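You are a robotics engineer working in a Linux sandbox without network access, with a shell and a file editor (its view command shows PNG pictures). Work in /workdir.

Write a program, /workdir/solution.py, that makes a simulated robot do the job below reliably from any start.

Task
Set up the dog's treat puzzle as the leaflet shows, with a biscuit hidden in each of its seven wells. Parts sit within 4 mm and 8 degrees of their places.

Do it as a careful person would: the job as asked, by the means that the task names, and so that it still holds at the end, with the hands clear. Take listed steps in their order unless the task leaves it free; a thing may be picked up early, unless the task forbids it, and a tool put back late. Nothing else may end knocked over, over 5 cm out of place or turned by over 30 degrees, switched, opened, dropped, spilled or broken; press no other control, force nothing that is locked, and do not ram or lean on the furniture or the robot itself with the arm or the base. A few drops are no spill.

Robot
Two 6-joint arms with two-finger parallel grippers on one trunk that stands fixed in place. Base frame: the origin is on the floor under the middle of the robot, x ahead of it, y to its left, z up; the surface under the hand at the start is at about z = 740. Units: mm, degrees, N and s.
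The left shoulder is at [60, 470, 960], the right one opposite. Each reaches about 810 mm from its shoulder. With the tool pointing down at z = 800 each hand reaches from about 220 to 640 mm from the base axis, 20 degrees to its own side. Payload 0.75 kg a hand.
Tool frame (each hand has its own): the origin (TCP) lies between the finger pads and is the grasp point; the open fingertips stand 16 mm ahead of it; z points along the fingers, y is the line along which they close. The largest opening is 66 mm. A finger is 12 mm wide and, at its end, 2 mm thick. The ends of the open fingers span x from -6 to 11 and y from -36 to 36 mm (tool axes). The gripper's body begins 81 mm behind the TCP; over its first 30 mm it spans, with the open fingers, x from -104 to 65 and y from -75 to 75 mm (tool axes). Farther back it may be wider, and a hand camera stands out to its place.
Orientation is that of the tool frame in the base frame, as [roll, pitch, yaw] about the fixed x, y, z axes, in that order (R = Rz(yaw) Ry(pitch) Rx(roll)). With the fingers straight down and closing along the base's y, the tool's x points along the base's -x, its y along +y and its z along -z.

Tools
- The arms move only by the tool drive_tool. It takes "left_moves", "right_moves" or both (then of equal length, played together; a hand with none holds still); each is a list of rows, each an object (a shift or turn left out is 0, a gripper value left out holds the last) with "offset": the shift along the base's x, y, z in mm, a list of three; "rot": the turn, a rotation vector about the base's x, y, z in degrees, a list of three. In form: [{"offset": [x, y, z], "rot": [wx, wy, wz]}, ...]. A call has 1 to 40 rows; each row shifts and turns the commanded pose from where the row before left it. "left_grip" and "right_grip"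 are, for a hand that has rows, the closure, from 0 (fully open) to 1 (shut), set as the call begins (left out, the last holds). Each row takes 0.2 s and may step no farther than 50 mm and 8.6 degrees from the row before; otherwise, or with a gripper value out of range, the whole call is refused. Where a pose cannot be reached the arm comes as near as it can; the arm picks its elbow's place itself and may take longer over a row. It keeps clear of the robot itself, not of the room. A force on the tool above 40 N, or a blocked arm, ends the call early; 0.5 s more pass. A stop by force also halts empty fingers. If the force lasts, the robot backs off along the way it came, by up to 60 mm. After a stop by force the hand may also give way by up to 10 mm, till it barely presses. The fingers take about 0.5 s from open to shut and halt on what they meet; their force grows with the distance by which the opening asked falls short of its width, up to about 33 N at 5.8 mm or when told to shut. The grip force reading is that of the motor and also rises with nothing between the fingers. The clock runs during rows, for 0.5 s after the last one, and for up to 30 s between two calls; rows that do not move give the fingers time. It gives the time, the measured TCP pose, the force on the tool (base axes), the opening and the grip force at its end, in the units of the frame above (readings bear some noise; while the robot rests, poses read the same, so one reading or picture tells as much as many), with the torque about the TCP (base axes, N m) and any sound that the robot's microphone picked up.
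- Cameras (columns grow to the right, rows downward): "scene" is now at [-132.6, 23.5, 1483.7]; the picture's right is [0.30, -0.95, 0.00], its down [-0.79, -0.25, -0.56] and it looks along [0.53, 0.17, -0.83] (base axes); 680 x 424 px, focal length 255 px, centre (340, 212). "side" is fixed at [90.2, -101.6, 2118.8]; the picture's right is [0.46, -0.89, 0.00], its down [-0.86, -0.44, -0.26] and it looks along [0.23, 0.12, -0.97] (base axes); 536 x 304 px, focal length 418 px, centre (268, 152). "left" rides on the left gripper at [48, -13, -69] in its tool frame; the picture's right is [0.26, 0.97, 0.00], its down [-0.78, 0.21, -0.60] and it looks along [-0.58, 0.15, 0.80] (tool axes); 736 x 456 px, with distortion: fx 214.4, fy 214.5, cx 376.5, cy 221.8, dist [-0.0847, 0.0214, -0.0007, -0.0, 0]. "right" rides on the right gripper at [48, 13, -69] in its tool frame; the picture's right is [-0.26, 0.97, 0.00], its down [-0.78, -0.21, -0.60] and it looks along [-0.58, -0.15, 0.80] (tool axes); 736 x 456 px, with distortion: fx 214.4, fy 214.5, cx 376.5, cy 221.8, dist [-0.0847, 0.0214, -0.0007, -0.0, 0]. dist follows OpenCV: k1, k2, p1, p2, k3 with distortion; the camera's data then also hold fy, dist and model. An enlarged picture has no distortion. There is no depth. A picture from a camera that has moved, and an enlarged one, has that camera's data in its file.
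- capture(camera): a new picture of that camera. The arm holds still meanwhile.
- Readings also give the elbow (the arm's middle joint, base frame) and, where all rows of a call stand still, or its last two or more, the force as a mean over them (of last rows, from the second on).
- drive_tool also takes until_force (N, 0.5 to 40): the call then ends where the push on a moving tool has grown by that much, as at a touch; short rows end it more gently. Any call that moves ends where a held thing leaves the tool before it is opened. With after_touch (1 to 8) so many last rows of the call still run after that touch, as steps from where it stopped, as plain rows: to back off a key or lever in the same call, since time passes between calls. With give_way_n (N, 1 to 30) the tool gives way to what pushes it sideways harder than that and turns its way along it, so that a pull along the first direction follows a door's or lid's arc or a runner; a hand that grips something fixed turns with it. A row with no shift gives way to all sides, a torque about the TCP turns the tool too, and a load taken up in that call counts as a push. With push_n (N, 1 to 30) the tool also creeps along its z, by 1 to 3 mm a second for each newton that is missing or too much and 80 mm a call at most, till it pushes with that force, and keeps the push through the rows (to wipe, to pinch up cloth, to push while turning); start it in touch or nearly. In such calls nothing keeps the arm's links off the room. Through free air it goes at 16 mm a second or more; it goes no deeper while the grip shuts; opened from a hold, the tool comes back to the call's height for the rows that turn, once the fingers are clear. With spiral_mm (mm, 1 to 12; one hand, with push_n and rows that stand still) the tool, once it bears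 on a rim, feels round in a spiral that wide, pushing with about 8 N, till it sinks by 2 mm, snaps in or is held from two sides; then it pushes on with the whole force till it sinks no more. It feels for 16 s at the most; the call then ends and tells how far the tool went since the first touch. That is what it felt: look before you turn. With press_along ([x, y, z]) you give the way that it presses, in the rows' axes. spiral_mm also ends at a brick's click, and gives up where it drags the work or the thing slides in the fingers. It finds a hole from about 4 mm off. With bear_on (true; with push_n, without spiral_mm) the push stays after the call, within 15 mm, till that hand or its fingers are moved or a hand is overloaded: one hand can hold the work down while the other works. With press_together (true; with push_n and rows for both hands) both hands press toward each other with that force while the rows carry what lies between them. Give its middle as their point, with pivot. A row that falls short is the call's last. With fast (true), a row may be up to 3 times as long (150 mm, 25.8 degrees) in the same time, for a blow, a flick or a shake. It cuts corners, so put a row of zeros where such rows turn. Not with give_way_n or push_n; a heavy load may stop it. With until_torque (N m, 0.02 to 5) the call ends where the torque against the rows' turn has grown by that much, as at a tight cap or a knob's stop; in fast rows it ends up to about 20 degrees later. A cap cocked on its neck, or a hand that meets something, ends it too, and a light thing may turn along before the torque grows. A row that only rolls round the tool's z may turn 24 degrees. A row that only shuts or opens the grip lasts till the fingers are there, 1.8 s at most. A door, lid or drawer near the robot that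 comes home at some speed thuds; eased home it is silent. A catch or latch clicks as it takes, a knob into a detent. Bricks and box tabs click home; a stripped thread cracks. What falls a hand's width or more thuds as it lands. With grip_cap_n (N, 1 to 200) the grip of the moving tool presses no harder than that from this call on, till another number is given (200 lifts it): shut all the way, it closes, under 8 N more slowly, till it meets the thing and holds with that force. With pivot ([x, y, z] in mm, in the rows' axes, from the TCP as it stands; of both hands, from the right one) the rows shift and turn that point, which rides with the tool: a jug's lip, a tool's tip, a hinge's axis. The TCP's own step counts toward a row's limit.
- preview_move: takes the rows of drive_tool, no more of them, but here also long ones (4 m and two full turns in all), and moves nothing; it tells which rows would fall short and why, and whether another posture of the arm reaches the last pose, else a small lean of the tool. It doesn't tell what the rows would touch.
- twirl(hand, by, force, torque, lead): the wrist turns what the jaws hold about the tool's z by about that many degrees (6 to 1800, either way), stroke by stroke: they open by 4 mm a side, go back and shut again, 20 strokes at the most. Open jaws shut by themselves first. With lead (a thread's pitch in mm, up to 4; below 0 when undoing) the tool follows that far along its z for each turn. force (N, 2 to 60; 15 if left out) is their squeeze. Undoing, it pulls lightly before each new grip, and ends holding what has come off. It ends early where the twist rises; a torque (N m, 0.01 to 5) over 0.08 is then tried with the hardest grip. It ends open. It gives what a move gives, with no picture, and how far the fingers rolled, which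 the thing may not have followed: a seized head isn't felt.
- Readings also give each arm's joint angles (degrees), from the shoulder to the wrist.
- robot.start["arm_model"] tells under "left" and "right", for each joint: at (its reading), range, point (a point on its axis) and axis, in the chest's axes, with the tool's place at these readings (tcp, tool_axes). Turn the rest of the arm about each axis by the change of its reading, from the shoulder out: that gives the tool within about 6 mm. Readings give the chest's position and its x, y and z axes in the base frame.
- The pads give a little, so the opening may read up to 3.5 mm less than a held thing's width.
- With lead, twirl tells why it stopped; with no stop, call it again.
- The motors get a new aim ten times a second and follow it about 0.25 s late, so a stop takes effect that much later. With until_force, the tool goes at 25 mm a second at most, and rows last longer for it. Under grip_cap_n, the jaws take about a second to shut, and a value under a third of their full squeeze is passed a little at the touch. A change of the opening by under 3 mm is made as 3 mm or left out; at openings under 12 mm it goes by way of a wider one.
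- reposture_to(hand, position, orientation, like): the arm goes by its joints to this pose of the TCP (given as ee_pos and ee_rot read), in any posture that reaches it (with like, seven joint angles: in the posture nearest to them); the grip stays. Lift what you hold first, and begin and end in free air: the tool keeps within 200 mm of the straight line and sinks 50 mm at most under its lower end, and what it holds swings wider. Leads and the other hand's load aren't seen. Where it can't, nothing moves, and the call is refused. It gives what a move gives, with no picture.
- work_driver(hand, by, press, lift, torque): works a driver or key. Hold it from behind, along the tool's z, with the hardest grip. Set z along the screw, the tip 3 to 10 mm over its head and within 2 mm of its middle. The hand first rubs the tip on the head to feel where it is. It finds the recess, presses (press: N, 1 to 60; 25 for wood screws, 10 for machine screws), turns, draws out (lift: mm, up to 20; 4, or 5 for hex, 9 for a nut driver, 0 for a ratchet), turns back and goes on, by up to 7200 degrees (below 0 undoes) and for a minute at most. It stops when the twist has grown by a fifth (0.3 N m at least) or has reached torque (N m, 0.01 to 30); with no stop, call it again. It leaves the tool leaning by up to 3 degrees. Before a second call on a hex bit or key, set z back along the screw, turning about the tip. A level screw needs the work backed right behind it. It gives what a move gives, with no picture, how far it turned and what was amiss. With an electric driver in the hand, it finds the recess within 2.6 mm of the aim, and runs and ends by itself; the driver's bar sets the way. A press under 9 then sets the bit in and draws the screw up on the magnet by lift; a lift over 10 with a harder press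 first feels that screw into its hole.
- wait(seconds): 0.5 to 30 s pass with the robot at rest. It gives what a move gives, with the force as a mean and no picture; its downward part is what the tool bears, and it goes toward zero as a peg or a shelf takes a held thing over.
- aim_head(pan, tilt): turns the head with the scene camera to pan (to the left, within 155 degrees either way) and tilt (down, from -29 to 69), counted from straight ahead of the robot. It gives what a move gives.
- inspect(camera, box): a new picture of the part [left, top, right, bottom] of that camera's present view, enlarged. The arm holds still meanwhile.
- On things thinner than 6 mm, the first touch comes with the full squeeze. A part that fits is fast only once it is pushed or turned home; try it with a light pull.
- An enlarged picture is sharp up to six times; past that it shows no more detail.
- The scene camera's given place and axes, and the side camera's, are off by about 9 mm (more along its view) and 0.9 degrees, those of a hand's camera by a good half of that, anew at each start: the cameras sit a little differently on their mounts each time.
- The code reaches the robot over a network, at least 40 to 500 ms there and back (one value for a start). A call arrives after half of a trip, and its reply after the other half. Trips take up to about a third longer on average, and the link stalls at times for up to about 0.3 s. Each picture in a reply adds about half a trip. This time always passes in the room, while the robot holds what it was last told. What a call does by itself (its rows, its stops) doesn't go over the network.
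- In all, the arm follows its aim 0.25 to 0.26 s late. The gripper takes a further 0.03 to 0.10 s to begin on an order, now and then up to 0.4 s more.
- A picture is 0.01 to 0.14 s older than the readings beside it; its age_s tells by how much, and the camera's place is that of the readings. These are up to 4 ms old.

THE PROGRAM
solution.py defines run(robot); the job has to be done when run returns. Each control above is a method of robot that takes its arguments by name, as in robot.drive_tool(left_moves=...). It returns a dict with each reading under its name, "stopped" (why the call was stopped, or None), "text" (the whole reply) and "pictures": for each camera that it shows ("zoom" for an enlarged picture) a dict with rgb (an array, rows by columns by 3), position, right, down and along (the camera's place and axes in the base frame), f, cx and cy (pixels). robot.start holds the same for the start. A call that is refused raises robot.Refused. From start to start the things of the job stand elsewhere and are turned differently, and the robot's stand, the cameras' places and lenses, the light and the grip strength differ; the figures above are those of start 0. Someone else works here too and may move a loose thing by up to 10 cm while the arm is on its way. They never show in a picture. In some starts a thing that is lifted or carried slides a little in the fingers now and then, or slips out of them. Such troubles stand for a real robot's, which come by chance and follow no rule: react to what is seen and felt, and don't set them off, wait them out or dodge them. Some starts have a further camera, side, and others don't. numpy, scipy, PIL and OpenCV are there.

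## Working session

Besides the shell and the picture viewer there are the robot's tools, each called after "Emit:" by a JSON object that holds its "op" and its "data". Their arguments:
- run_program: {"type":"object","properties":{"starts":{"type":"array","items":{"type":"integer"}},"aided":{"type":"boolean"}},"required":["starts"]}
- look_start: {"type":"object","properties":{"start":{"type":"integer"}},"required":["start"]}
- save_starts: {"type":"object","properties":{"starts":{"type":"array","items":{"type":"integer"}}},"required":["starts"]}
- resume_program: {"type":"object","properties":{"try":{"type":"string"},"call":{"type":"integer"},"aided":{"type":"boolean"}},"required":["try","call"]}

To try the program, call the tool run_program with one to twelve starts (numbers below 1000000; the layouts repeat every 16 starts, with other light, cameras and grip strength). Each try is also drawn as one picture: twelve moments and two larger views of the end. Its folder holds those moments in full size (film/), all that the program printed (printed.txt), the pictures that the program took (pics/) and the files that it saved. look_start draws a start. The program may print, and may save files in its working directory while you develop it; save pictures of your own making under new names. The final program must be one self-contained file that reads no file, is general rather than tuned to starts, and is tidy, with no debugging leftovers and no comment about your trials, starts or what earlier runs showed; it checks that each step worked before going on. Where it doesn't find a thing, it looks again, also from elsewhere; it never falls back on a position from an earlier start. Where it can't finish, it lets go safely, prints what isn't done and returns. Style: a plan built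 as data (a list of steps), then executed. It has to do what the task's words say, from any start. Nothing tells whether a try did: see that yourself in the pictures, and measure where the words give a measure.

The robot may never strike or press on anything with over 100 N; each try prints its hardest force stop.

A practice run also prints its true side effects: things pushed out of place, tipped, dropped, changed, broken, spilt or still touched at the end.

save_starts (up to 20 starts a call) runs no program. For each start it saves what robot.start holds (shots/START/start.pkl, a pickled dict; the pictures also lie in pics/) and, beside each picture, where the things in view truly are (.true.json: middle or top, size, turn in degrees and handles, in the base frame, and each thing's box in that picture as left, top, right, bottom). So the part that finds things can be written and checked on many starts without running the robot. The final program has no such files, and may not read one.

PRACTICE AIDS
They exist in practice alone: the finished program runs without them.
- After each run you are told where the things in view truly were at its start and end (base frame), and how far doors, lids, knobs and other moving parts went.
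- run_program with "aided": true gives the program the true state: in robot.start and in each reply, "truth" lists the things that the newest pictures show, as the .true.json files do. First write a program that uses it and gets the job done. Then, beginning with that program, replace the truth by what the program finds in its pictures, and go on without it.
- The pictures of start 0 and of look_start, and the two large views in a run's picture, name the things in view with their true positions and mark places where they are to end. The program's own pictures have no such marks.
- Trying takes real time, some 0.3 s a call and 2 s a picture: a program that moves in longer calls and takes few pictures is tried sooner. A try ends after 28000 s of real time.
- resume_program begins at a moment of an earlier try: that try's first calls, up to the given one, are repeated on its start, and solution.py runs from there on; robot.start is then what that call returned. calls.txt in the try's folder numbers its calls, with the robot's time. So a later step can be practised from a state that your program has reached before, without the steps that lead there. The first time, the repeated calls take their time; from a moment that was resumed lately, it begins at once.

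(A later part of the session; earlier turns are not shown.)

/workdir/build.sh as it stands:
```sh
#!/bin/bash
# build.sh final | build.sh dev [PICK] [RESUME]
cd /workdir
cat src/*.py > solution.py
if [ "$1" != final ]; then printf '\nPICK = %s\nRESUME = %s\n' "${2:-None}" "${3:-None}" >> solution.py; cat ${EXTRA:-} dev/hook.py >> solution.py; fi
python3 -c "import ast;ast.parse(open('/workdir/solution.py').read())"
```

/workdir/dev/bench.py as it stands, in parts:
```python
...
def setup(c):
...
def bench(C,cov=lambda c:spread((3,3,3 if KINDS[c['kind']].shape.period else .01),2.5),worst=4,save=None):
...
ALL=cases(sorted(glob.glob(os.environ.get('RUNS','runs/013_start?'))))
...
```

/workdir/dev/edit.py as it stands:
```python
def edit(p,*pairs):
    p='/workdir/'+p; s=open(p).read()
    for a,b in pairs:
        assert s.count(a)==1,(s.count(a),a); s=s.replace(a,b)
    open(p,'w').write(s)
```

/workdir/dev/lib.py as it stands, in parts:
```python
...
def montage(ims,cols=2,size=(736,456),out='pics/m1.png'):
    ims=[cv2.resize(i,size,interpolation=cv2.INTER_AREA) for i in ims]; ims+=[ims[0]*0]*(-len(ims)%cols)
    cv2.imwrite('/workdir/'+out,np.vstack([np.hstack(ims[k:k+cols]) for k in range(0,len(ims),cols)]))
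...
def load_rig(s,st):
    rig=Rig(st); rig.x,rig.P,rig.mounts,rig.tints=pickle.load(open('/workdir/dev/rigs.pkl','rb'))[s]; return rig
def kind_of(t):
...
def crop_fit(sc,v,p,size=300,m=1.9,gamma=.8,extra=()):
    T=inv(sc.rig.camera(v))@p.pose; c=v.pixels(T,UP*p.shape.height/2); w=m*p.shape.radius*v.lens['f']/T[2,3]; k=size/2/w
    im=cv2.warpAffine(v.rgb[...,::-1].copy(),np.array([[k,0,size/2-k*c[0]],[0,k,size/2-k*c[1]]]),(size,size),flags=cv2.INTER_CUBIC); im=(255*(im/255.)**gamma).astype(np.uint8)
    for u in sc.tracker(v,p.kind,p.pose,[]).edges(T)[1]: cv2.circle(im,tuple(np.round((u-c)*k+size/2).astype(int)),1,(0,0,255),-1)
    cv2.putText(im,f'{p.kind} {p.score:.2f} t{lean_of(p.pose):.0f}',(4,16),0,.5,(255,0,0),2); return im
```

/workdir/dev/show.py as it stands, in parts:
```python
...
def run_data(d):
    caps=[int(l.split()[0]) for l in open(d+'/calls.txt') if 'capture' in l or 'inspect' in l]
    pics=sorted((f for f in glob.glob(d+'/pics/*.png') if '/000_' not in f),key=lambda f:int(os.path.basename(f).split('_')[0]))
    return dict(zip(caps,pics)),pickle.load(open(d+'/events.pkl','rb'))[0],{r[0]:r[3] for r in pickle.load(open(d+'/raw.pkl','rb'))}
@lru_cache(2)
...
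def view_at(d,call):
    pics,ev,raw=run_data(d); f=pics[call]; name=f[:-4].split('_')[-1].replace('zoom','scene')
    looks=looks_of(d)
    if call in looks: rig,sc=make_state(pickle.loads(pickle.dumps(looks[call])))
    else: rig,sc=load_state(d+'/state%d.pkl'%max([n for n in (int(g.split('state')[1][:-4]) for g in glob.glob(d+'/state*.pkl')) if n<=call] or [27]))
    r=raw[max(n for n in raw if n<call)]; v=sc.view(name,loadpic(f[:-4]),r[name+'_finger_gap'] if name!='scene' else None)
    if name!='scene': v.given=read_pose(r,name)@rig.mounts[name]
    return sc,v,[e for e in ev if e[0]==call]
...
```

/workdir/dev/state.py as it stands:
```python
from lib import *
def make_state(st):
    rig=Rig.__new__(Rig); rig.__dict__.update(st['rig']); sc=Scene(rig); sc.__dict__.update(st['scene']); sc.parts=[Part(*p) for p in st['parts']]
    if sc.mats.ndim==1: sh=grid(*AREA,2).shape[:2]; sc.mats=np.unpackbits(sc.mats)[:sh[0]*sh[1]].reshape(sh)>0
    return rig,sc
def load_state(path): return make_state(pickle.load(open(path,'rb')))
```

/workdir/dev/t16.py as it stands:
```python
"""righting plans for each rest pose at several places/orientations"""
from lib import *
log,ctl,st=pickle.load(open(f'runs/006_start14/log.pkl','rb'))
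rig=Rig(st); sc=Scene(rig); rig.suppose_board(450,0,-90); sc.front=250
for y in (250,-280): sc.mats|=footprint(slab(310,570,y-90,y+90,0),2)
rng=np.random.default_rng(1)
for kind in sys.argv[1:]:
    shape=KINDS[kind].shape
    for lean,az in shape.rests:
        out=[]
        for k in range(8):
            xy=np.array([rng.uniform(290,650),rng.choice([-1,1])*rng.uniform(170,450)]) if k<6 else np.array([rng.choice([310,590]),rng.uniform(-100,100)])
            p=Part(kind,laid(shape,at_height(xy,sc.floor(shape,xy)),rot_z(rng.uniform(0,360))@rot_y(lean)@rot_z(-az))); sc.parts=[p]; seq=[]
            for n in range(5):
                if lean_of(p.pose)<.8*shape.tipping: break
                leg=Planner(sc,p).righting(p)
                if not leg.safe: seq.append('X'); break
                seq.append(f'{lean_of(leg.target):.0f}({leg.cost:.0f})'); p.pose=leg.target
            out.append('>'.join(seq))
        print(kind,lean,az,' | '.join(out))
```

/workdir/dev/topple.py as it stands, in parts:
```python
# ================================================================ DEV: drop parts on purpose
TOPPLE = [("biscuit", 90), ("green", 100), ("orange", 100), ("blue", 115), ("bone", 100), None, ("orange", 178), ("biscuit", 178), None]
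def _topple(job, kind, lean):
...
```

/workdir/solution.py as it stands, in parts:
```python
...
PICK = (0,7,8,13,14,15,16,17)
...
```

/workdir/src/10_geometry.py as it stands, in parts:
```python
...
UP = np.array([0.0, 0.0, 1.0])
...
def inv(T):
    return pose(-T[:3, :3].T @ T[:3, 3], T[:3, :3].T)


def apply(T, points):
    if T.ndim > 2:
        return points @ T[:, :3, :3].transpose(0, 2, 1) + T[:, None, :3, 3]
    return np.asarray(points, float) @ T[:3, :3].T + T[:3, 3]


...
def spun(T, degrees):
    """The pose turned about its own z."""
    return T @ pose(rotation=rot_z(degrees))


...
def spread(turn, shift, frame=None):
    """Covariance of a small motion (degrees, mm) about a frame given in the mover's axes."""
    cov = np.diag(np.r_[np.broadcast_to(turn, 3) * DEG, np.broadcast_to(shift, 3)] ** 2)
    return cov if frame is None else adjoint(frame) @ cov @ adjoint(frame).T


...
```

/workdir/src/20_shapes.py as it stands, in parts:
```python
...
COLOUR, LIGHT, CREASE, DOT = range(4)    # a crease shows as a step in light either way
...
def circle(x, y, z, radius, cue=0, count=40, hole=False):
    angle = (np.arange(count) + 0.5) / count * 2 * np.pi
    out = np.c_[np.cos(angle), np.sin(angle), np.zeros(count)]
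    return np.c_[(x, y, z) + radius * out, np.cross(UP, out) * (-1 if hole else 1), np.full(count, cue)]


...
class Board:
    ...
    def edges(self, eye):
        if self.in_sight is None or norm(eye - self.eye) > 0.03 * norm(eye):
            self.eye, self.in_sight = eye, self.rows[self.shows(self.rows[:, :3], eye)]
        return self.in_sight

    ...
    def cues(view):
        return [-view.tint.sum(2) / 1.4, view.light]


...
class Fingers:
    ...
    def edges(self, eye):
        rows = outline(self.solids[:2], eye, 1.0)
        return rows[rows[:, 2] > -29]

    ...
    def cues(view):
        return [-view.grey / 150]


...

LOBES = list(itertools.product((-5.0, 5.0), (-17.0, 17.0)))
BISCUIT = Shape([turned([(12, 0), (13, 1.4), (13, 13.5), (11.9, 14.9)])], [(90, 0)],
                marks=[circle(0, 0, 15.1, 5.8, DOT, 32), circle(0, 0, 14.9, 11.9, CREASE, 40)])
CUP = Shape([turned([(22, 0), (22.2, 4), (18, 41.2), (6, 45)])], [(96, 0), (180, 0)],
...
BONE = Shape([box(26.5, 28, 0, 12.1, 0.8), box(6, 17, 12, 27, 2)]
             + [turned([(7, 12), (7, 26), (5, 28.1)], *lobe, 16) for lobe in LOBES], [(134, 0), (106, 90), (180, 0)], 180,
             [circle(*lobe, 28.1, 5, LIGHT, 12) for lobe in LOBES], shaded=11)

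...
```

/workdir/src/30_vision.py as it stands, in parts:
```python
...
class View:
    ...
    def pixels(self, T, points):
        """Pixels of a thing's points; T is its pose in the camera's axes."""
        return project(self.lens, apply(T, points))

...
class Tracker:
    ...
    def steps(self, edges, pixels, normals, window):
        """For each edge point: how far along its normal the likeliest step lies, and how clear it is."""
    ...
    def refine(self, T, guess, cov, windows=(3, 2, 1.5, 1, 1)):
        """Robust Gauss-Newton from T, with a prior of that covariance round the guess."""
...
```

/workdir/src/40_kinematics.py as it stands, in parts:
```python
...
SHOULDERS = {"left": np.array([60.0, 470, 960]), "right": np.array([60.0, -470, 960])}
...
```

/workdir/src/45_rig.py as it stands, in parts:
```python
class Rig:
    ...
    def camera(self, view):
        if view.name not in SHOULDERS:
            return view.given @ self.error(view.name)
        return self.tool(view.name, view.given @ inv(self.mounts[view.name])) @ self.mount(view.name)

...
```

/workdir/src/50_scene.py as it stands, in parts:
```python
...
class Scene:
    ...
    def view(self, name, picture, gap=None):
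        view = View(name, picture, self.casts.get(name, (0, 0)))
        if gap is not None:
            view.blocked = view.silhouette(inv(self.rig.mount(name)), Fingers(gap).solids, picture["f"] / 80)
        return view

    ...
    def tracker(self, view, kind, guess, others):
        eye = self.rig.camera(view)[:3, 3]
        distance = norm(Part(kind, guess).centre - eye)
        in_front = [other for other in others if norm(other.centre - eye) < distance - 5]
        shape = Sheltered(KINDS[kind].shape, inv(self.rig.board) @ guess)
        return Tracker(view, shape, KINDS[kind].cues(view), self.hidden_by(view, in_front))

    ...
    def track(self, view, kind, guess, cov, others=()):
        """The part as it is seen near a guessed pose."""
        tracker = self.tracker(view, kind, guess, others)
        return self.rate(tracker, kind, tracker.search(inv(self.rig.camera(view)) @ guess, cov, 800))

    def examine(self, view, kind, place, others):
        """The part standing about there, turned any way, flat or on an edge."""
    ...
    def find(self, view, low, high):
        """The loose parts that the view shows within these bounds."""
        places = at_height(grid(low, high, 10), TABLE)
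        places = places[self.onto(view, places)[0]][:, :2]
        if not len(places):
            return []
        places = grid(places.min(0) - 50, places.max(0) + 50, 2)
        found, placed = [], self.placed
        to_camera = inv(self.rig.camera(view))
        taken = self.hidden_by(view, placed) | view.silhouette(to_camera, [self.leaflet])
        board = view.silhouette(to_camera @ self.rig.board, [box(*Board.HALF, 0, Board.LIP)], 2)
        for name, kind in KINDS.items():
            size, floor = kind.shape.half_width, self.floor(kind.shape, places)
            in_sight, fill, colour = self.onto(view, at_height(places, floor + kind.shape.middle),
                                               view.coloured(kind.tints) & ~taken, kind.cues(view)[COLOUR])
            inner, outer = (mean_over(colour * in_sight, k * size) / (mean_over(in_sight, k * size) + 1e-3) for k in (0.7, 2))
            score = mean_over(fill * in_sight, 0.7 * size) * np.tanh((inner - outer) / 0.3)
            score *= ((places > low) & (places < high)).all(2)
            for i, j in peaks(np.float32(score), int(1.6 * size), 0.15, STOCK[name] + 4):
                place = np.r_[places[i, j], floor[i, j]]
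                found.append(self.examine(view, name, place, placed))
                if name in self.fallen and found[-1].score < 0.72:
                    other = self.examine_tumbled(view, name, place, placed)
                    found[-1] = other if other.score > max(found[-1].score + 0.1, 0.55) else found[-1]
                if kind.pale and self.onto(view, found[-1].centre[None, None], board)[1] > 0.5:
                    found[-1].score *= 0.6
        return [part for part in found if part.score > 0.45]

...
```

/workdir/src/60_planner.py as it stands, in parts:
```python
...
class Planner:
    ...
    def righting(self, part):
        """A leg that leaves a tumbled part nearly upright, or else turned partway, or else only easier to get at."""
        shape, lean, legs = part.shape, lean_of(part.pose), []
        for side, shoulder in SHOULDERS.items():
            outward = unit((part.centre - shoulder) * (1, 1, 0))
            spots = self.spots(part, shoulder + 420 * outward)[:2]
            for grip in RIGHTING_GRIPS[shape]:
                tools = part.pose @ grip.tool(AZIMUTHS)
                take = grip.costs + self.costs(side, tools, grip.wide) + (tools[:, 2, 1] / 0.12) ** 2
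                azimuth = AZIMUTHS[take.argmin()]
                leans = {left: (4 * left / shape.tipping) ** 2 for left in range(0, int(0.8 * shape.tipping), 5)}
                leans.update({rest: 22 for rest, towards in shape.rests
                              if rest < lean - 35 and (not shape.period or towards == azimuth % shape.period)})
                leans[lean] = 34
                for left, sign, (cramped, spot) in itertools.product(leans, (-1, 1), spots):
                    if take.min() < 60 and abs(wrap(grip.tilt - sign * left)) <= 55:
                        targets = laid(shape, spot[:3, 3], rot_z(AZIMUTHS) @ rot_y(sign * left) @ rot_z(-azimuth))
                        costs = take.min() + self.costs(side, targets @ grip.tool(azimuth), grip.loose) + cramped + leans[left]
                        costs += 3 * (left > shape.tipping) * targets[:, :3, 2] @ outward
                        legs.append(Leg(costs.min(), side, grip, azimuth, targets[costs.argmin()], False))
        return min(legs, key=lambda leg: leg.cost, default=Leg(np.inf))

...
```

```bash
cd /workdir && cat > /tmp/e1.py <<'EOF'
import sys; sys.path.insert(0,'dev')
from edit import edit
edit('src/60_planner.py',
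('''            spots = self.spots(part, shoulder + 420 * outward)[:2]
''','''            # A hand tilts inward best near its shoulder and outward best far from it; a part left lying is turned to suit.
            spots = [(*spot, facing * outward) for reach, facing in ((400, -1), (600, 1))
                     for spot in self.spots(part, shoulder + reach * outward)[:2]]
'''),
("(cramped, spot) in itertools.product(leans","(cramped, spot, facing) in itertools.product(leans"),
("targets[:, :3, 2] @ outward","targets[:, :3, 2] @ facing"))
EOF
python3 /tmp/e1.py; time python3 dev/t16.py biscuit green blue bone
```

```text
biscuit 90 0 15(4) | 15(3) | 15(5) | 15(3) | 10(3) | 10(3) | 25(4) | 20(4)
green 96 0 20(5) | 25(7) | 20(8) | 5(2) | 5(3) | 10(5) | 20(14) | 96(37)>10(3)
green 180 0 96(23)>10(3) | 96(23)>5(2) | 96(23)>10(3) | 96(23)>5(2) | 96(24)>20(8) | 96(25)>96(34)>5(2) | 96(24)>10(3) | 96(24)>20(6)
blue 128 0 40(6) | 128(32)>40(6) | 128(33)>45(7) | 30(4) | 128(33)>45(7) | 60(10) | 60(11) | X
blue 127 90 60(10) | X | 30(5) | 60(10) | 40(6) | 30(5) | 127(35)>40(6) | 55(10)
blue 180 0 127(20)>30(4) | 127(21)>30(4) | 127(21)>30(4) | 128(20)>40(6) | 128(21)>45(6) | 127(21)>40(6) | 128(22)>55(9) | 128(22)>45(8)
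bone 134 0 50(11) | 40(9) | 134(32)>134(32)>134(32)>134(32)>134(32) | 134(33)>40(8) | 40(10) | 40(8) | 134(32)>134(32)>134(32)>45(12) | 134(32)>134(32)>134(32)>45(13)
bone 106 90 20(4) | 106(33)>15(2) | 15(3) | 30(5) | 15(3) | 15(3) | X | 15(6)
bone 180 0 134(22)>40(8) | 134(20)>40(8) | 134(20)>40(9) | 134(22)>50(11) | 134(21)>50(11) | 134(20)>50(11) | 134(21)>50(12) | 134(22)>50(13)
real	0m42.368s
user	0m37.481s
sys	0m3.623s
```

```bash
cd /workdir && sed -i 's/int(0.8 \* shape.tipping)/int(0.85 * shape.tipping)/' src/60_planner.py && ./build.sh dev "(0,7,8,13,14,15,16,17)" "'/workdir/runs/016_start9/state207.pkl'"; sed -n 205,209p runs/016_start9/calls.txt | cut -c1-100
```

```text
205 699.1 s capture
206 701.9 s drive_tool
207 704.3 s drive_tool
208 713.4 s drive_tool
209 713.6 s capture
```

Emit:
{"op": "resume_program", "data": {"try": "016_start9", "call": 207, "aided": true}}

```text
start 9: the program ran to its end; ended at 1101 s after 127 calls; force stops 1, the hardest at 40 N; side effects: none; picture: runs/017_start9/film.png
truly, at the start (base frame, mm): dog puzzle board middle [450.0, -10.0, 759.0], turned -90.0 degrees; round dog biscuit middle [311.0, -122.0, 747.0], turned 156.0 degrees; round dog biscuit middle [491.0, -265.0, 754.0], turned 147.0 degrees; round dog biscuit middle [612.0, -189.0, 747.0], turned -6.0 degrees; round dog biscuit middle [284.0, -252.0, 747.0], turned -63.0 degrees; round dog biscuit middle [404.0, -291.0, 754.0], turned 90.0 degrees; round dog biscuit middle [431.0, -342.0, 754.0], turned 72.0 degrees; round dog biscuit middle [576.0, -71.0, 747.0], turned -153.0 degrees; blue sliding cover middle [421.0, 189.0, 760.0], turned -88.0 degrees; red sliding cover middle [457.0, 390.0, 753.0], turned 14.0 degrees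; yellow sliding cover middle [315.0, -56.0, 753.0], turned -6.0 degrees; bone stop block middle [337.0, 425.0, 754.0], turned 86.0 degrees; green hiding cup middle [528.0, 320.0, 769.0], turned 102.0 degrees; orange hiding cup middle [276.0, 252.0, 768.0], turned 169.0 degrees; orange hiding cup middle [572.0, -460.0, 762.0], turned 26.0 degrees; green hiding cup middle [707.0, -286.0, 762.0], turned -21.0 degrees
truly, at the end (base frame, mm): dog puzzle board middle [450.0, -10.0, 759.0], turned -90.0 degrees; round dog biscuit middle [495.0, 86.0, 757.0], turned -171.0 degrees; round dog biscuit middle [491.0, -265.0, 754.0], turned 147.0 degrees; round dog biscuit middle [450.0, -299.0, 754.0], turned -119.0 degrees; round dog biscuit middle [284.0, -252.0, 747.0], turned -63.0 degrees; round dog biscuit middle [403.0, -291.0, 754.0], turned 90.0 degrees; round dog biscuit middle [431.0, -342.0, 754.0], turned 72.0 degrees; round dog biscuit middle [576.0, -71.0, 747.0], turned -153.0 degrees; blue sliding cover middle [408.0, 71.0, 781.0], turned 90.0 degrees; red sliding cover middle [457.0, 390.0, 753.0], turned 14.0 degrees; yellow sliding cover middle [315.0, -56.0, 753.0], turned -6.0 degrees; bone stop block middle [408.0, -91.0, 782.0], turned 90.0 degrees; green hiding cup middle [495.0, 87.0, 790.0], turned 90.0 degrees; orange hiding cup middle [496.0, 22.0, 790.0], turned -59.0 degrees; orange hiding cup middle [497.0, -42.0, 790.0], turned -62.0 degrees; green hiding cup middle [496.0, -106.0, 790.0], turned 11.0 degrees
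```

```bash
cd /workdir && dev/sq 017_start9 27 400 "track\| move\|follow\|gap\|reposture\|board \|REPLY drive_tool None\|found biscuit" | sed -E "s/SURVEY ([0-9]+) .*/SURVEY \1/" | cut -c1-150; ./build.sh dev "(0,7,8,13,14,15,16,17)" "'/workdir/runs/016_start14/state160.pkl'"
```

```text
[207] STEP 3 put bone to (80.3, -43.0) t 0 cpu 1 real 0
[207] TAKE bone 0.62 at [-477.3 178.3 26.8] lean 133.9 yaw -1.3 left tilt 95 cost 9.3 final False
[209] found bone 0.98 at [-464.8 169.8 24.9] lean 134.3 yaw -2.4 true [-455. 170. 2.9] tilt 134 yaw -2
[214] TOOK ('left', 95, 0, 8.9, False)
[221] STEP 3 put bone to (80.3, -43.0) t 757 cpu 15 real 58
[221] TAKE bone 0.98 at [-448.1 207.1 17. ] lean 41.1 yaw -31.0 left tilt -55 cost 2.0 final False
[224] found bone 0.69 at [-443.4 210.9 -1.5] lean 0.0 yaw -41.1 true [-443. 212. -0.1] tilt 0 yaw -41
[228] TOOK ('left', 10, 270, 3.1, False)
[234] STEP 3 put bone to (80.3, -43.0) t 810 cpu 25 real 109
[234] TAKE bone 0.69 at [-42.3 -143.3 0.1] lean 0.3 yaw -80.1 right tilt 0 cost 0.3 final True
[237] found bone 0.73 at [-43.5 -144.3 -0. ] lean 2.1 yaw -79.9 true [-42. -144. -0.1] tilt 0 yaw -80
[241] TOOK ('right', 0, 90, 0.3, True)
[247] FIT bone True 6
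[250] SEAT bone [81. -42.1]
[250] STEP 4 put green to (-96.0, 46.0) t 856 cpu 29 real 151
[250] TAKE green 0.81 at [-260.5 3.2 25.9] lean 94.5 yaw -48.1 left tilt 55 cost 2.2 final False
[253] found green 0.83 at [-261. 1.8 25.2] lean 90.9 yaw -55.5 true [-274. 18. 4.5] tilt 96
[258] TOOK ('left', 55, 0, 2.4, False)
[265] STEP 4 put green to (-96.0, 46.0) t 904 cpu 33 real 196
[265] TAKE green 0.83 at [-236. 158. 0.8] lean 0.9 yaw -0.3 left tilt 10 cost 0.2 final True
[267] found green 0.90 at [-236.7 158.7 -2. ] lean 0.1 yaw 89.4 true [-236. 158. -0.5] tilt 0
[273] TOOK ('left', 10, 340, 0.2, True)
[278] FIT green True 5
[281] SEAT green [-96.5 46. ]
[281] STEP 5 put orange to (-32.0, 46.0) t 948 cpu 43 real 245
[281] TAKE orange 0.86 at [-264.7 -162.4 -0.6] lean 18.6 yaw 89.4 left tilt 15 cost 1.9 final True
[284] found orange 0.83 at [-260.8 -168.3 5.7] lean 18.6 yaw 89.4 true [-262. -174. 5.5] tilt 19
[291] TOOK ('left', 15, 180, 1.8, True)
[297] FIT orange True 6
[300] SEAT orange [-31.4 46.5]
[300] STEP 6 put orange to (32.0, 46.0) t 1004 cpu 54 real 304
[300] TAKE orange 0.83 at [418.5 10.1 -0.8] lean 3.5 yaw 89.4 right tilt 15 cost 0.9 final True
[303] found orange 0.84 at [417. 11.9 -0.8] lean 0.1 yaw 89.4 true [416. 9. -0.5] tilt 0
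[308] TOOK ('right', 15, 330, 0.9, True)
[313] FIT orange True 5
[316] SEAT orange [31.9 45.8]
[316] STEP 7 put green to (96.0, 46.0) t 1054 cpu 58 real 359
[316] TAKE green 0.79 at [277.4 261.6 -0.8] lean 8.2 yaw 89.4 right tilt 25 cost 1.1 final True
[318] found green 0.89 at [276.4 258.6 -1.1] lean 0.0 yaw 89.4 true [276. 257. -0.5] tilt 0
[322] TOOK ('right', 30, 30, 2.8, True)
[327] FIT green True 5
[330] SEAT green [96. 45.3]
[334] REVIEW []
[334] END t 1100 cpu 66 real 414
```

Emit:
{"op": "resume_program", "data": {"try": "016_start14", "call": 160, "aided": true}}

```text
start 14: the program ran to its end; ended at 1058 s after 174 calls; force stops 0; side effects: none; picture: runs/018_start14/film.png
truly, at the start (base frame, mm): dog puzzle board middle [446.0, 11.0, 759.0], turned -90.0 degrees; round dog biscuit middle [451.0, -475.0, 747.0], turned -103.0 degrees; round dog biscuit middle [272.0, -142.0, 747.0], turned -76.0 degrees; round dog biscuit middle [318.0, -19.0, 747.0], turned -52.0 degrees; round dog biscuit middle [286.0, 85.0, 747.0], turned -48.0 degrees; round dog biscuit middle [402.0, -280.0, 754.0], turned 90.0 degrees; round dog biscuit middle [317.0, -322.0, 754.0], turned -39.0 degrees; round dog biscuit middle [645.0, -482.0, 747.0], turned 153.0 degrees; blue sliding cover middle [440.0, 205.0, 760.0], turned -90.0 degrees; red sliding cover middle [309.0, 223.0, 760.0], turned -83.0 degrees; yellow sliding cover middle [461.0, 444.0, 753.0], turned -112.0 degrees; bone stop block middle [340.0, 348.0, 760.0], turned -77.0 degrees; green hiding cup middle [554.0, 359.0, 766.0], turned 1.0 degrees; orange hiding cup middle [604.0, 126.0, 762.0], turned 80.0 degrees; orange hiding cup middle [506.0, -302.0, 769.0], turned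 -149.0 degrees; green hiding cup middle [603.0, 51.0, 762.0], turned -32.0 degrees
truly, at the end (base frame, mm): dog puzzle board middle [446.0, 11.0, 759.0], turned -90.0 degrees; round dog biscuit middle [451.0, -475.0, 747.0], turned -103.0 degrees; round dog biscuit middle [272.0, -142.0, 747.0], turned -76.0 degrees; round dog biscuit middle [318.0, -19.0, 747.0], turned -52.0 degrees; round dog biscuit middle [492.0, 107.0, 757.0], turned -29.0 degrees; round dog biscuit middle [398.0, -281.0, 754.0], turned 91.0 degrees; round dog biscuit middle [317.0, -322.0, 754.0], turned -39.0 degrees; round dog biscuit middle [494.0, -469.0, 753.0], turned 39.0 degrees; blue sliding cover middle [405.0, 93.0, 781.0], turned -90.0 degrees; red sliding cover middle [309.0, 223.0, 760.0], turned -83.0 degrees; yellow sliding cover middle [458.0, 444.0, 753.0], turned -112.0 degrees; bone stop block middle [402.0, -70.0, 782.0], turned 90.0 degrees; green hiding cup middle [493.0, 107.0, 790.0], turned -39.0 degrees; orange hiding cup middle [492.0, 42.0, 790.0], turned 60.0 degrees; orange hiding cup middle [493.0, -22.0, 790.0], turned 126.0 degrees; green hiding cup middle [491.0, -86.0, 790.0], turned -156.0 degrees
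Setback: stopped in row 9 (left hand): the held thing left the tool; the commanded pose is now the measured one
```

```bash
cd /workdir && rm -rf old/src_v3 && cp -r src old/src_v3
dev/sq 018_start14 27 400 "track\| move\|follow\|gap\|reposture\|board \|REPLY drive_tool None\|found biscuit" | sed -E "s/SURVEY ([0-9]+) .*/SURVEY \1/" | cut -c1-150
```

```text
[160] STEP 3 put bone to (80.3, -43.0) t 0 cpu 1 real 0
[160] TAKE bone 0.60 at [-327.5 39.9 41. ] lean 129.4 yaw -76.6 left tilt 95 cost 9.9 final False
[162] found bone 0.98 at [-317.2 44.1 35.5] lean 134.3 yaw 0.8 true [-308. 47. 9.9] tilt 134 yaw 0
[162] found green 0.90 at [-345.5 108.1 -0.1] lean 11.0 yaw 89.7 true [-348. 108. 3.5] tilt 11
[168] TOOK ('left', 95, 0, 8.5, False)
[175] STEP 3 put bone to (80.3, -43.0) t 516 cpu 8 real 46
[175] TAKE bone 0.98 at [-277. 182.6 16.4] lean 40.4 yaw -60.6 left tilt 55 cost 2.1 final False
[177] found bone 0.71 at [-282.2 192.8 0.7] lean 0.0 yaw -60.9 true [-281. 195. -0.1] tilt 0 yaw -61
[181] TOOK ('left', 15, 270, 3.5, False)
[187] STEP 3 put bone to (80.3, -43.0) t 555 cpu 16 real 87
[187] TAKE bone 0.71 at [-35.6 -142.5 -0.2] lean 0.2 yaw -79.8 right tilt 5 cost 0.4 final True
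[190] found bone 0.63 at [-30.7 -150.6 29.5] lean 133.3 yaw -62.4 true [-36. -142. -0.1] tilt 0 yaw -80
[190] TOOK None
[190] STEP 3 put bone to (80.3, -43.0) t 571 cpu 25 real 108
[190] TAKE bone 0.63 at [-30.7 -150.6 29.5] lean 133.3 yaw -62.4 left tilt -95 cost 15.8 final False
[194] found bone 0.76 at [-34.8 -142.2 0. ] lean 0.1 yaw -79.8 true [-36. -142. -0.1] tilt 0 yaw -80
[194] TOOK None
[194] STEP 3 put bone to (80.3, -43.0) t 600 cpu 34 real 136
[194] TAKE bone 0.76 at [-34.8 -142.2 0. ] lean 0.1 yaw -79.8 right tilt 5 cost 0.4 final True
[198] found bone 0.58 at [-30. -150.3 30.2] lean 133.6 yaw -56.6 true [-36. -142. -0.1] tilt 0 yaw -80
[198] TOOK None
[198] STEP 3 put bone to (80.3, -43.0) t 628 cpu 42 real 164
[198] TAKE bone 0.58 at [-30. -150.3 30.2] lean 133.6 yaw -56.6 left tilt -95 cost 16.6 final False
[202] found bone 0.80 at [-34.8 -142. -0.1] lean 0.1 yaw -79.9 true [-36. -142. -0.1] tilt 0 yaw -80
[202] TOOK None
[202] STEP 3 put bone to (80.3, -43.0) t 656 cpu 51 real 192
[202] TAKE bone 0.80 at [-34.8 -142. -0.1] lean 0.1 yaw -79.9 right tilt 5 cost 0.4 final True
[206] found bone 0.56 at [-34.3 -142.3 0.4] lean 0.0 yaw -79.7 true [-36. -142. -0.1] tilt 0 yaw -80
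[211] TOOK ('right', 5, 90, 0.4, True)
[216] FIT bone True 5
[219] SEAT bone [81.2 -43.1]
[219] STEP 4 put green to (-96.0, 46.0) t 719 cpu 63 real 255
[219] TAKE green 0.90 at [-345.7 107.9 -0.1] lean 11.0 yaw 89.7 left tilt 0 cost 0.1 final True
[222] found green 0.85 at [-345.4 107. 3.1] lean 10.9 yaw 89.8 true [-348. 108. 3.5] tilt 11
[227] TOOK ('left', 0, 0, 0.1, True)
[232] FIT green True 5
[235] SEAT green [-96.9 45.5]
[235] STEP 5 put orange to (-32.0, 46.0) t 759 cpu 68 real 293
[235] TAKE orange 0.85 at [-116.3 160.2 -1.4] lean 6.3 yaw 89.7 left tilt 15 cost 0.4 final True
[237] found orange 0.88 at [-114.9 158.5 -2.1] lean 0.1 yaw 89.7 true [-115. 158. -0.5] tilt 0
[242] TOOK ('left', 20, 330, 0.7, True)
[248] FIT orange True 6
[251] SEAT orange [-30. 46.]
[251] STEP 6 put orange to (32.0, 46.0) t 796 cpu 78 real 340
[251] TAKE orange 0.83 at [276.5 -13.6 5.3] lean 4.3 yaw 89.7 right tilt 15 cost 1.0 final True
[254] found orange 0.73 at [273.1 -16.1 6.1] lean 0.1 yaw 89.7 true [274. -18. 6.5] tilt 0
[258] TOOK ('right', 15, 0, 0.9, True)
[264] FIT orange True 6
[267] SEAT orange [31.9 45.6]
[267] STEP 7 put green to (96.0, 46.0) t 845 cpu 85 real 396
[267] TAKE green 0.80 at [-264.3 -47.2 25.7] lean 97.8 yaw -49.2 left tilt 55 cost 2.6 final False
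[271] found red 0.85 at [-211.5 -139.1 7.5] lean 2.1 yaw 6.9 true [-212. -137. 6.5] tilt 0 yaw 7
[271] found green 0.82 at [-262.8 -49.7 23.5] lean 89.4 yaw -50.5 true [-250. -64. 4.5] tilt 96
[276] TOOK ('left', 45, 0, 2.4, False)
[283] STEP 7 put green to (96.0, 46.0) t 894 cpu 89 real 444
[283] TAKE green 0.82 at [-115.8 150.8 4.1] lean 9.6 yaw 19.5 left tilt 35 cost 3.2 final True
[285] found green 0.87 at [-117.8 150.2 -2.5] lean 0.0 yaw 89.7 true [-117. 149. -0.5] tilt 0
[289] TOOK ('left', 20, 330, 2.7, False)
[290] SETBACK stopped in row 9 (left hand): the held thing left the tool; the commanded pose is now the measured one
[290] NOTE failure
[303] SURVEY 15
[303] STEP 7 put green to (96.0, 46.0) t 932 cpu 125 real 528
[303] TAKE green 0.74 at [-115. 119.3 -0.1] lean 0.0 yaw 89.7 left tilt 15 cost 3.5 final False
[305] found green 0.82 at [-115.8 120.9 -1.7] lean 0.1 yaw 89.7 true [-114. 121. -0.5] tilt 0
[309] TOOK ('left', 15, 10, 3.5, False)
[315] STEP 7 put green to (96.0, 46.0) t 998 cpu 133 real 572
[315] TAKE green 0.82 at [86.5 -131. -1.4] lean 0.1 yaw 19.8 right tilt 5 cost 0.1 final True
[318] found green 0.55 at [85.2 -130.4 -1.5] lean 0.0 yaw 89.7 true [85. -132. -0.5] tilt 0
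[322] TOOK ('right', 5, 60, 0.1, True)
[327] FIT green True 5
[330] SEAT green [96. 45.3]
[334] REVIEW []
[334] END t 1058 cpu 151 real 647
```

```bash
cd /workdir && ls runs/018_start14/pics | head -5; head -3 runs/018_start14/calls.txt; cat > dev/t17.py <<'EOF'
from show import *
import show
d='runs/018_start14'
caps=[int(l.split()[0]) for l in open(d+'/calls.txt') if 'capture' in l or 'inspect' in l]
print(len(caps),caps[:3],len(glob.glob(d+'/pics/*.png')))
EOF
python3 dev/t17.py
```

```text
200_left.json
200_left.png
202_left.json
202_left.png
210_left.json
1 2.0 s reposture_to
2 4.5 s reposture_to
3 5.6 s aim_head
107 [4, 5, 7] 51
```

```bash
cd /workdir && python3 - <<'EOF'
import sys; sys.path.insert(0,'/workdir/dev')
from edit import edit
edit('dev/show.py',("    return dict(zip(caps,pics)),","    return dict(zip(caps[len(caps)-len(pics):],pics)),"))
EOF
cat > dev/t17.py <<'EOF'
from show import *
d='runs/018_start14'; ims=[]
for call in (190,198,206,194):
    sc,v,ev=view_at(d,call)
    p=sc.examine(v,'bone',apply(sc.rig.board,(-36,-142,0)),sc.placed); ims.append(crop_fit(sc,v,p))
    tr=sc.tracker(v,'bone',p.pose,sc.placed); T=inv(sc.rig.camera(v))@p.pose
    fit=tr.refine(T,T,spread(.1,.1),(1,.8)); e,px,n=tr.edges(T); off,cl=tr.steps(e,px,n,.8)
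    print(call,round(p.score,2),'match',round(fit.match,2),[(k,int((e[:,6]==k).sum()),round(float((cl*np.exp(-.5*(off/.72)**2))[e[:,6]==k].mean()),2)) for k in (0,1)])
    c=v.pixels(T,UP*14).astype(int); w=int(1.9*BONE.radius*v.lens['f']/T[2,3])
    cue=tr.cues[0][max(c[1]-w,0):c[1]+w,c[0]-w:c[0]+w]; ims.append(cv2.cvtColor(cv2.normalize(cue,None,0,255,cv2.NORM_MINMAX,cv2.CV_8U),cv2.COLOR_GRAY2BGR))
montage(ims,4,(300,300))
EOF
python3 dev/t17.py
```

```text
190 0.51 match 0.52 [(0, 94, 0.65), (1, 48, 0.29)]
198 0.43 match 0.44 [(0, 90, 0.56), (1, 48, 0.22)]
206 0.56 match 0.57 [(0, 88, 0.64), (1, 48, 0.44)]
194 0.76 match 0.76 [(0, 93, 0.93), (1, 48, 0.42)]
```

View /workdir/pics/m1.png

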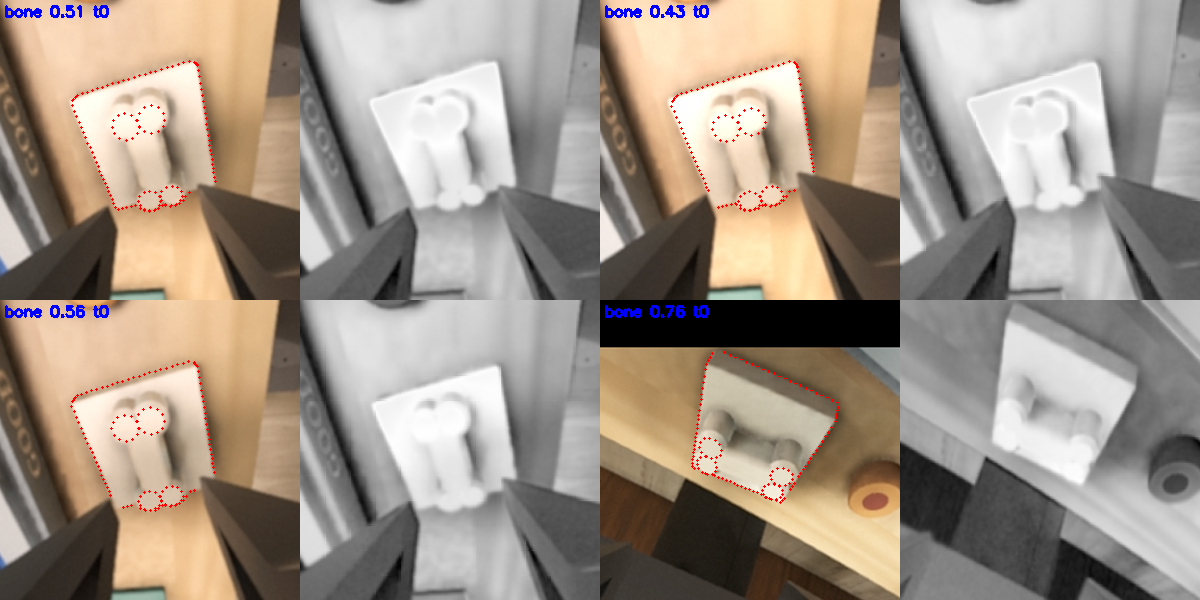

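```bash
cd /workdir && cat dev/bench.py; cat dev/shapefit.py
```

```text
"""cases of logged hand views with truth; bench(kinds) prints errors per phase"""
from show import *
num=r'\[\s*(-?[\d.]+)\s+(-?[\d.]+)\s+(-?[\d.]+)\s*\]'
pat=re.compile(r'\[(\d+)\]\s+track (\w+) ([\d.]+) at '+num+r' lean ([\d.]+) yaw (-?[\d.]+)(?: true '+num+r' tilt (\d+))?')
def cases(dirs):
    out=[]
    for d in dirs:
        L=open(d+'/dev.txt').read().split('\n'); held=False; seen=set()
        for i,l in enumerate(L):
            if 'TOOK (' in l: held=True
            if re.search(r' gap [1-9]|SETBACK',l): held=False
            m=pat.match(l)
            if not m or not m[9] or int(m[1]) in seen: continue
            seen.add(int(m[1])); true=np.array([float(m[k]) for k in (9,10,11)])-[0,0,.5]
            on=abs(true[0])<130 and abs(true[1])<88
            out.append(dict(d=d,call=int(m[1]),kind=m[2],true=true,tilt=int(m[12]),phase=('held' if held else 'seat' if on else 'pick')+('' if on or not held else '-table')))
    return out
def setup(c):
    sc,v,ev=view_at(c['d'],c['call'])
    if v.name=='scene': return None
    B=[b for b in ev if b[2]=='board']; e=[e for e in ev if e[2]==c['kind']][-1]
    W=sc.rig.board@inv(B[-1][3]) if B else sc.rig.camera(v)
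    sc.rig.camera=lambda view: W
    P=inv(sc.rig.board)@W@e[3]; h=KINDS[c['kind']].shape.height/2
    if c['tilt']<=2: P=pose(P[:3,3],rot_z(yaw_of(P)))
    P[:3,3]+=c['true']+UP*h-apply(P,UP*h)
    return sc,v,sc.rig.board@P
def bench(C,cov=lambda c:spread((3,3,3 if KINDS[c['kind']].shape.period else .01),2.5),worst=4,save=None):
    rng=np.random.default_rng(1); R=[]
    for c in C:
        s=setup(c)
        if s is None: continue
        sc,v,P=s; g=P@motion(rng.normal(size=6)*np.sqrt(np.diag(cov(c)))*.6)
        others=[p for p in sc.placed if norm((p.pose-P)[:3,3])>10]
        p=sc.track(v,c['kind'],g,cov(c),others); h=p.shape.height/2
        e=apply(inv(sc.rig.board)@p.pose,UP*h)-apply(inv(sc.rig.board)@P,UP*h)
        R.append((c,p.score,e,lean_of(p.pose)-c['tilt'],crop_fit(sc,v,p)))
    for key in sorted({(r[0]['kind'],r[0]['phase']) for r in R}):
        S=[r for r in R if (r[0]['kind'],r[0]['phase'])==key]; E=np.array([r[2] for r in S]); s=np.array([r[1] for r in S]); l=np.array([r[3] for r in S])
        print(f"{key[0]:8}{key[1]:11}{len(S):4} score {s.mean():.2f} min {s.min():.2f} err {E.mean(0).round(1)} sd {E.std(0).round(1)} max {np.linalg.norm(E[:,:2],axis=1).max():.1f} lean {l.mean():.1f} max {np.abs(l).max():.1f}")
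    if save:
        R.sort(key=save); montage([r[4] for r in R[:8]],4,(300,300)); print([(r[0]['d'][-1],r[0]['call'],r[2].round(1).tolist()) for r in R[:8]])
    return R
ALL=cases(sorted(glob.glob(os.environ.get('RUNS','runs/013_start?'))))
if __name__=='__main__':
    bench([c for c in ALL if c['kind'] in sys.argv[1:]],save=lambda r:r[1])
from lib import *
from scipy.spatial import cKDTree
def shapefit(make,g,keys,groups,wins=(3,2,1.5,1,1,1),pri=5.):
    """groups: list of dict(T,guess,cov,views=[(tracker,arg,rel)]) ; pose in view = rel@T"""
    for win in wins:
        n=len(keys); H=np.eye(n)/pri**2; b=np.zeros(n); keep=[]; sc=[]
        for G in groups:
            Js=[];Jp=[];r=[];c=[]
            for tr,arg,rel in G['views']:
                T=rel@G['T']; tr.shape=make(arg,g); e,px,nn=tr.edges(T)
                if len(e)<10: continue
                o,cl=tr.steps(e,px,nn,win); cols=[]
                for k in keys:
                    sh=make(arg,{**g,k:g[k]+.1}); e2=sh.edges(inv(T)[:3,3]); p2,n2=tr.normals(T,e2)
                    _,j=cKDTree(np.c_[p2,n2*6,e2[:,6]*50]).query(np.c_[px,nn*6,e[:,6]*50]); nm=unit(nn+n2[j])
                    d=((p2[j]-px)*nm).sum(1)/.1; cols.append(np.where(abs(d)<25,d,0))
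                Js.append(np.array(cols).T.reshape(len(e),n)); Jp.append(np.array([((tr.view.pixels(T@motion(d),e[:,:3])-px)*nn).sum(1)/d.sum() for d in np.diag([1e-4]*3+[1e-2]*3)]).T); r.append(o); c.append(cl)
            if not r: continue
            Js,Jp,r,c=map(np.concatenate,(Js,Jp,r,c)); w=c/(1+(r/(.7*win))**2)/(1.5*win)**2; P=np.linalg.inv(G['cov']); away=motion_of(inv(G['guess'])@G['T'])
            A=np.linalg.inv((Jp.T*w)@Jp+P); Bm=(Js.T*w)@Jp; bp=(Jp.T*w)@r-P@away
            H+=(Js.T*w)@Js-Bm@A@Bm.T; b+=(Js.T*w)@r-Bm@A@bp; keep.append((G,A,Bm,bp)); sc.append((c*np.exp(-.5*(r/.9)**2)).mean())
        d=np.linalg.solve(H,b)
        for k,x in zip(keys,d): g[k]=float(g[k]+x)
        for G,A,Bm,bp in keep: G['T']=G['T']@motion(A@(bp-Bm.T@d))
        print(win,round(np.mean(sc),3),{k:round(v,2) for k,v in g.items()})
    print('sd',dict(zip(keys,np.sqrt(np.diag(np.linalg.inv(H))).round(2).tolist())));print(np.round(sc,2))
    return g
```

```bash
cd /workdir && cat > dev/t18.py <<'EOF'
import os; os.environ['RUNS']='runs/014_start*'
from bench import *
import bench as b, lib
C=[c for c in ALL if c['kind']=='bone']
S={id(c):setup(c) for c in C}; b.setup=lambda c:S[id(c)]
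def variant(name,marks):
    BONE.marks=np.vstack([np.zeros((0,7)),*marks]); print('--',name); bench(C)
def outer(rows,lobe): return rows[(rows[:,0]*np.sign(lobe[0])>3.5)]
variant('now',[circle(*l,28.1,5,LIGHT,12) for l in LOBES])
for r,z in ((5,28.1),(6,27.5),(6.7,26.5)):
    variant(f'crease {r} {z}',[outer(circle(*l,z,r,CREASE,12,h),l) for l in LOBES for h in (False,True)])
variant('light 6.3 27',[outer(circle(*l,27,6.3,LIGHT,12),l) for l in LOBES])
variant('none',[])
EOF
python3 dev/t18.py
```

```text
-- now
bone    held         17 score 0.66 min 0.49 err [-0.4  0.4  0.4] sd [0.6 0.5 0.7] max 2.7 lean -0.0 max 2.6
bone    held-table    8 score 0.60 min 0.53 err [-0.4  0.4  0.1] sd [0.9 0.5 0.6] max 2.1 lean 0.1 max 0.7
bone    pick         17 score 0.67 min 0.51 err [-0.1  0.6  0.5] sd [0.8 0.7 1. ] max 1.9 lean -0.1 max 8.7
bone    seat          8 score 0.69 min 0.60 err [-0.4  0.4  0.8] sd [0.2 0.4 0.4] max 1.0 lean 0.9 max 3.2
-- crease 5 28.1
bone    held         17 score 0.78 min 0.52 err [-0.4  0.6  0.4] sd [0.6 0.4 0.4] max 2.7 lean 0.2 max 2.7
bone    held-table    8 score 0.73 min 0.63 err [-0.4  0.4  0. ] sd [0.9 0.5 0.5] max 2.0 lean 0.1 max 1.1
bone    pick         17 score 0.74 min 0.48 err [-0.1  0.6  0.5] sd [0.8 0.6 0.7] max 2.2 lean -0.1 max 7.4
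bone    seat          8 score 0.81 min 0.66 err [-0.5  0.5  0.7] sd [0.2 0.3 0.4] max 1.1 lean 0.6 max 0.9
-- crease 6 27.5
bone    held         17 score 0.77 min 0.53 err [-0.5  0.6  0.3] sd [0.6 0.5 0.5] max 2.7 lean 0.4 max 3.2
bone    held-table    8 score 0.73 min 0.64 err [-0.5  0.4  0.1] sd [0.9 0.5 0.7] max 2.5 lean 1.0 max 2.7
bone    pick         17 score 0.74 min 0.52 err [-0.3  0.5  0.5] sd [1.  0.7 0.7] max 2.2 lean 0.4 max 8.7
bone    seat          8 score 0.82 min 0.73 err [-0.6  0.4  0.5] sd [0.2 0.4 0.4] max 1.2 lean 1.5 max 2.8
-- crease 6.7 26.5
bone    held         17 score 0.78 min 0.55 err [-0.5  0.5  0.4] sd [0.6 0.5 0.4] max 2.7 lean 0.3 max 4.0
bone    held-table    8 score 0.74 min 0.65 err [-0.4  0.4  0.1] sd [0.9 0.5 0.6] max 2.1 lean 0.2 max 2.1
bone    pick         17 score 0.76 min 0.56 err [-0.2  0.6  0.4] sd [0.9 0.9 0.9] max 3.1 lean 0.2 max 8.9
bone    seat          8 score 0.83 min 0.72 err [-0.5  0.4  0.5] sd [0.2 0.4 0.4] max 1.0 lean 1.1 max 3.7
-- light 6.3 27
bone    held         17 score 0.75 min 0.52 err [-0.5  0.5  0.3] sd [0.6 0.5 0.5] max 2.7 lean 0.4 max 3.6
bone    held-table    8 score 0.70 min 0.58 err [-0.5  0.3  0.1] sd [0.9 0.4 0.7] max 2.4 lean 1.0 max 3.0
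bone    pick         17 score 0.72 min 0.53 err [-0.3  0.6  0.5] sd [0.9 0.9 0.7] max 3.0 lean 0.7 max 9.0
bone    seat          8 score 0.80 min 0.71 err [-0.7  0.3  0.5] sd [0.3 0.4 0.4] max 1.2 lean 1.8 max 3.0
-- none
bone    held         17 score 0.84 min 0.61 err [-0.4  0.6  0.4] sd [0.6 0.5 0.5] max 2.7 lean 0.2 max 3.4
bone    held-table    8 score 0.79 min 0.67 err [-0.4  0.4  0.1] sd [0.9 0.5 0.6] max 2.3 lean 0.5 max 2.7
bone    pick         17 score 0.82 min 0.63 err [-0.3  0.7  0.5] sd [1.  0.9 0.8] max 3.2 lean 0.1 max 9.4
bone    seat          8 score 0.90 min 0.80 err [-0.6  0.5  0.5] sd [0.3 0.5 0.4] max 1.3 lean 1.4 max 3.6
```

```bash
cd /workdir && cat > dev/t18.py <<'EOF'
import os; os.environ['RUNS']='runs/01[34]_start*'
from bench import *
import bench as b, lib
C=[c for c in ALL if c['kind']=='bone' and c['phase']=='pick']
S={id(c):setup(c) for c in C}
def variant(name,marks):
    BONE.marks=np.vstack([np.zeros((0,7)),*marks]); out=[]
    for c in C:
        if S[id(c)] is None: continue
        sc,v,P=S[id(c)]; s=[sc.track(v,'bone',spun(P,q),spread((1,1,4),(3,3,1.5)),[]).score for q in (0,90)]; out.append((s[0],s[0]-s[1]))
    out=np.array(out); print(name,out.mean(0),np.sort(out[:,0])[:4],np.sort(out[:,1])[:6])
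def outer(rows,lobe,k=3.5): return rows[(rows[:,0]*np.sign(lobe[0])>k)]
variant('now',[circle(*l,28.1,5,LIGHT,12) for l in LOBES])
variant('crease',[outer(circle(*l,28.1,5,CREASE,12,h),l) for l in LOBES for h in (False,True)])
variant('crease20',[outer(circle(*l,28.1,5,CREASE,20,h),l) for l in LOBES for h in (False,True)])
variant('crease full',[circle(*l,28.1,5,CREASE,12,h) for l in LOBES for h in (False,True)])
variant('crease 6',[outer(circle(*l,27.5,6,CREASE,16,h),l) for l in LOBES for h in (False,True)])
EOF
python3 dev/t18.py
```

```text
now [0.68 0.27] [0.46 0.49 0.52 0.54] [0.02 0.05 0.11 0.12 0.16 0.2 ]
crease [0.75 0.29] [0.5  0.53 0.61 0.62] [0.04 0.05 0.1  0.15 0.16 0.19]
crease20 [0.73 0.29] [0.48 0.5  0.6  0.61] [0.01 0.07 0.12 0.19 0.19 0.21]
crease full [0.72 0.28] [0.46 0.48 0.58 0.58] [0.01 0.01 0.11 0.16 0.16 0.16]
crease 6 [0.69 0.25] [0.44 0.52 0.57 0.57] [-0.01  0.03  0.08  0.09  0.13  0.14]
```

```bash
cd /workdir && cat > /tmp/e1.py <<'EOF'
import sys; sys.path.insert(0,'dev')
from edit import edit
edit('src/20_shapes.py',
("LOBES = list(itertools.product((-5.0, 5.0), (-17.0, 17.0)))\n","LOBES = list(itertools.product((-5.0, 5.0), (-17.0, 17.0)))\nLOBE_TOPS = np.vstack([circle(*lobe, 28.1, 5, CREASE, 12, far_half) for lobe in LOBES for far_half in (False, True)])\n"),
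("[circle(*lobe, 28.1, 5, LIGHT, 12) for lobe in LOBES], shaded=11)","[LOBE_TOPS[np.abs(LOBE_TOPS[:, 0]) > 3.5]], shaded=11)"))
edit('src/50_scene.py',
('''                    found[-1] = other if other.score > max(found[-1].score + 0.1, 0.55) else found[-1]
''','''                    if other.score > max(found[-1].score + 0.1, 0.68 if view.name in SHOULDERS else 0.55):
                        found[-1] = other
'''))
edit('dev/topple.py',('''TOPPLE = [("biscuit", 90), ("green", 100), ("orange", 100), ("blue", 115), ("bone", 100), None, ("orange", 178), ("biscuit", 178), None]''',
'''TOPPLE = [("biscuit", 90), ("green", 100), None, ("green", 178), ("biscuit", 178), None]'''))
EOF
python3 /tmp/e1.py; EXTRA=dev/topple.py ./build.sh dev "(0,1,2,3,4,5,6,14,17)"
```

```text
(no output)
```

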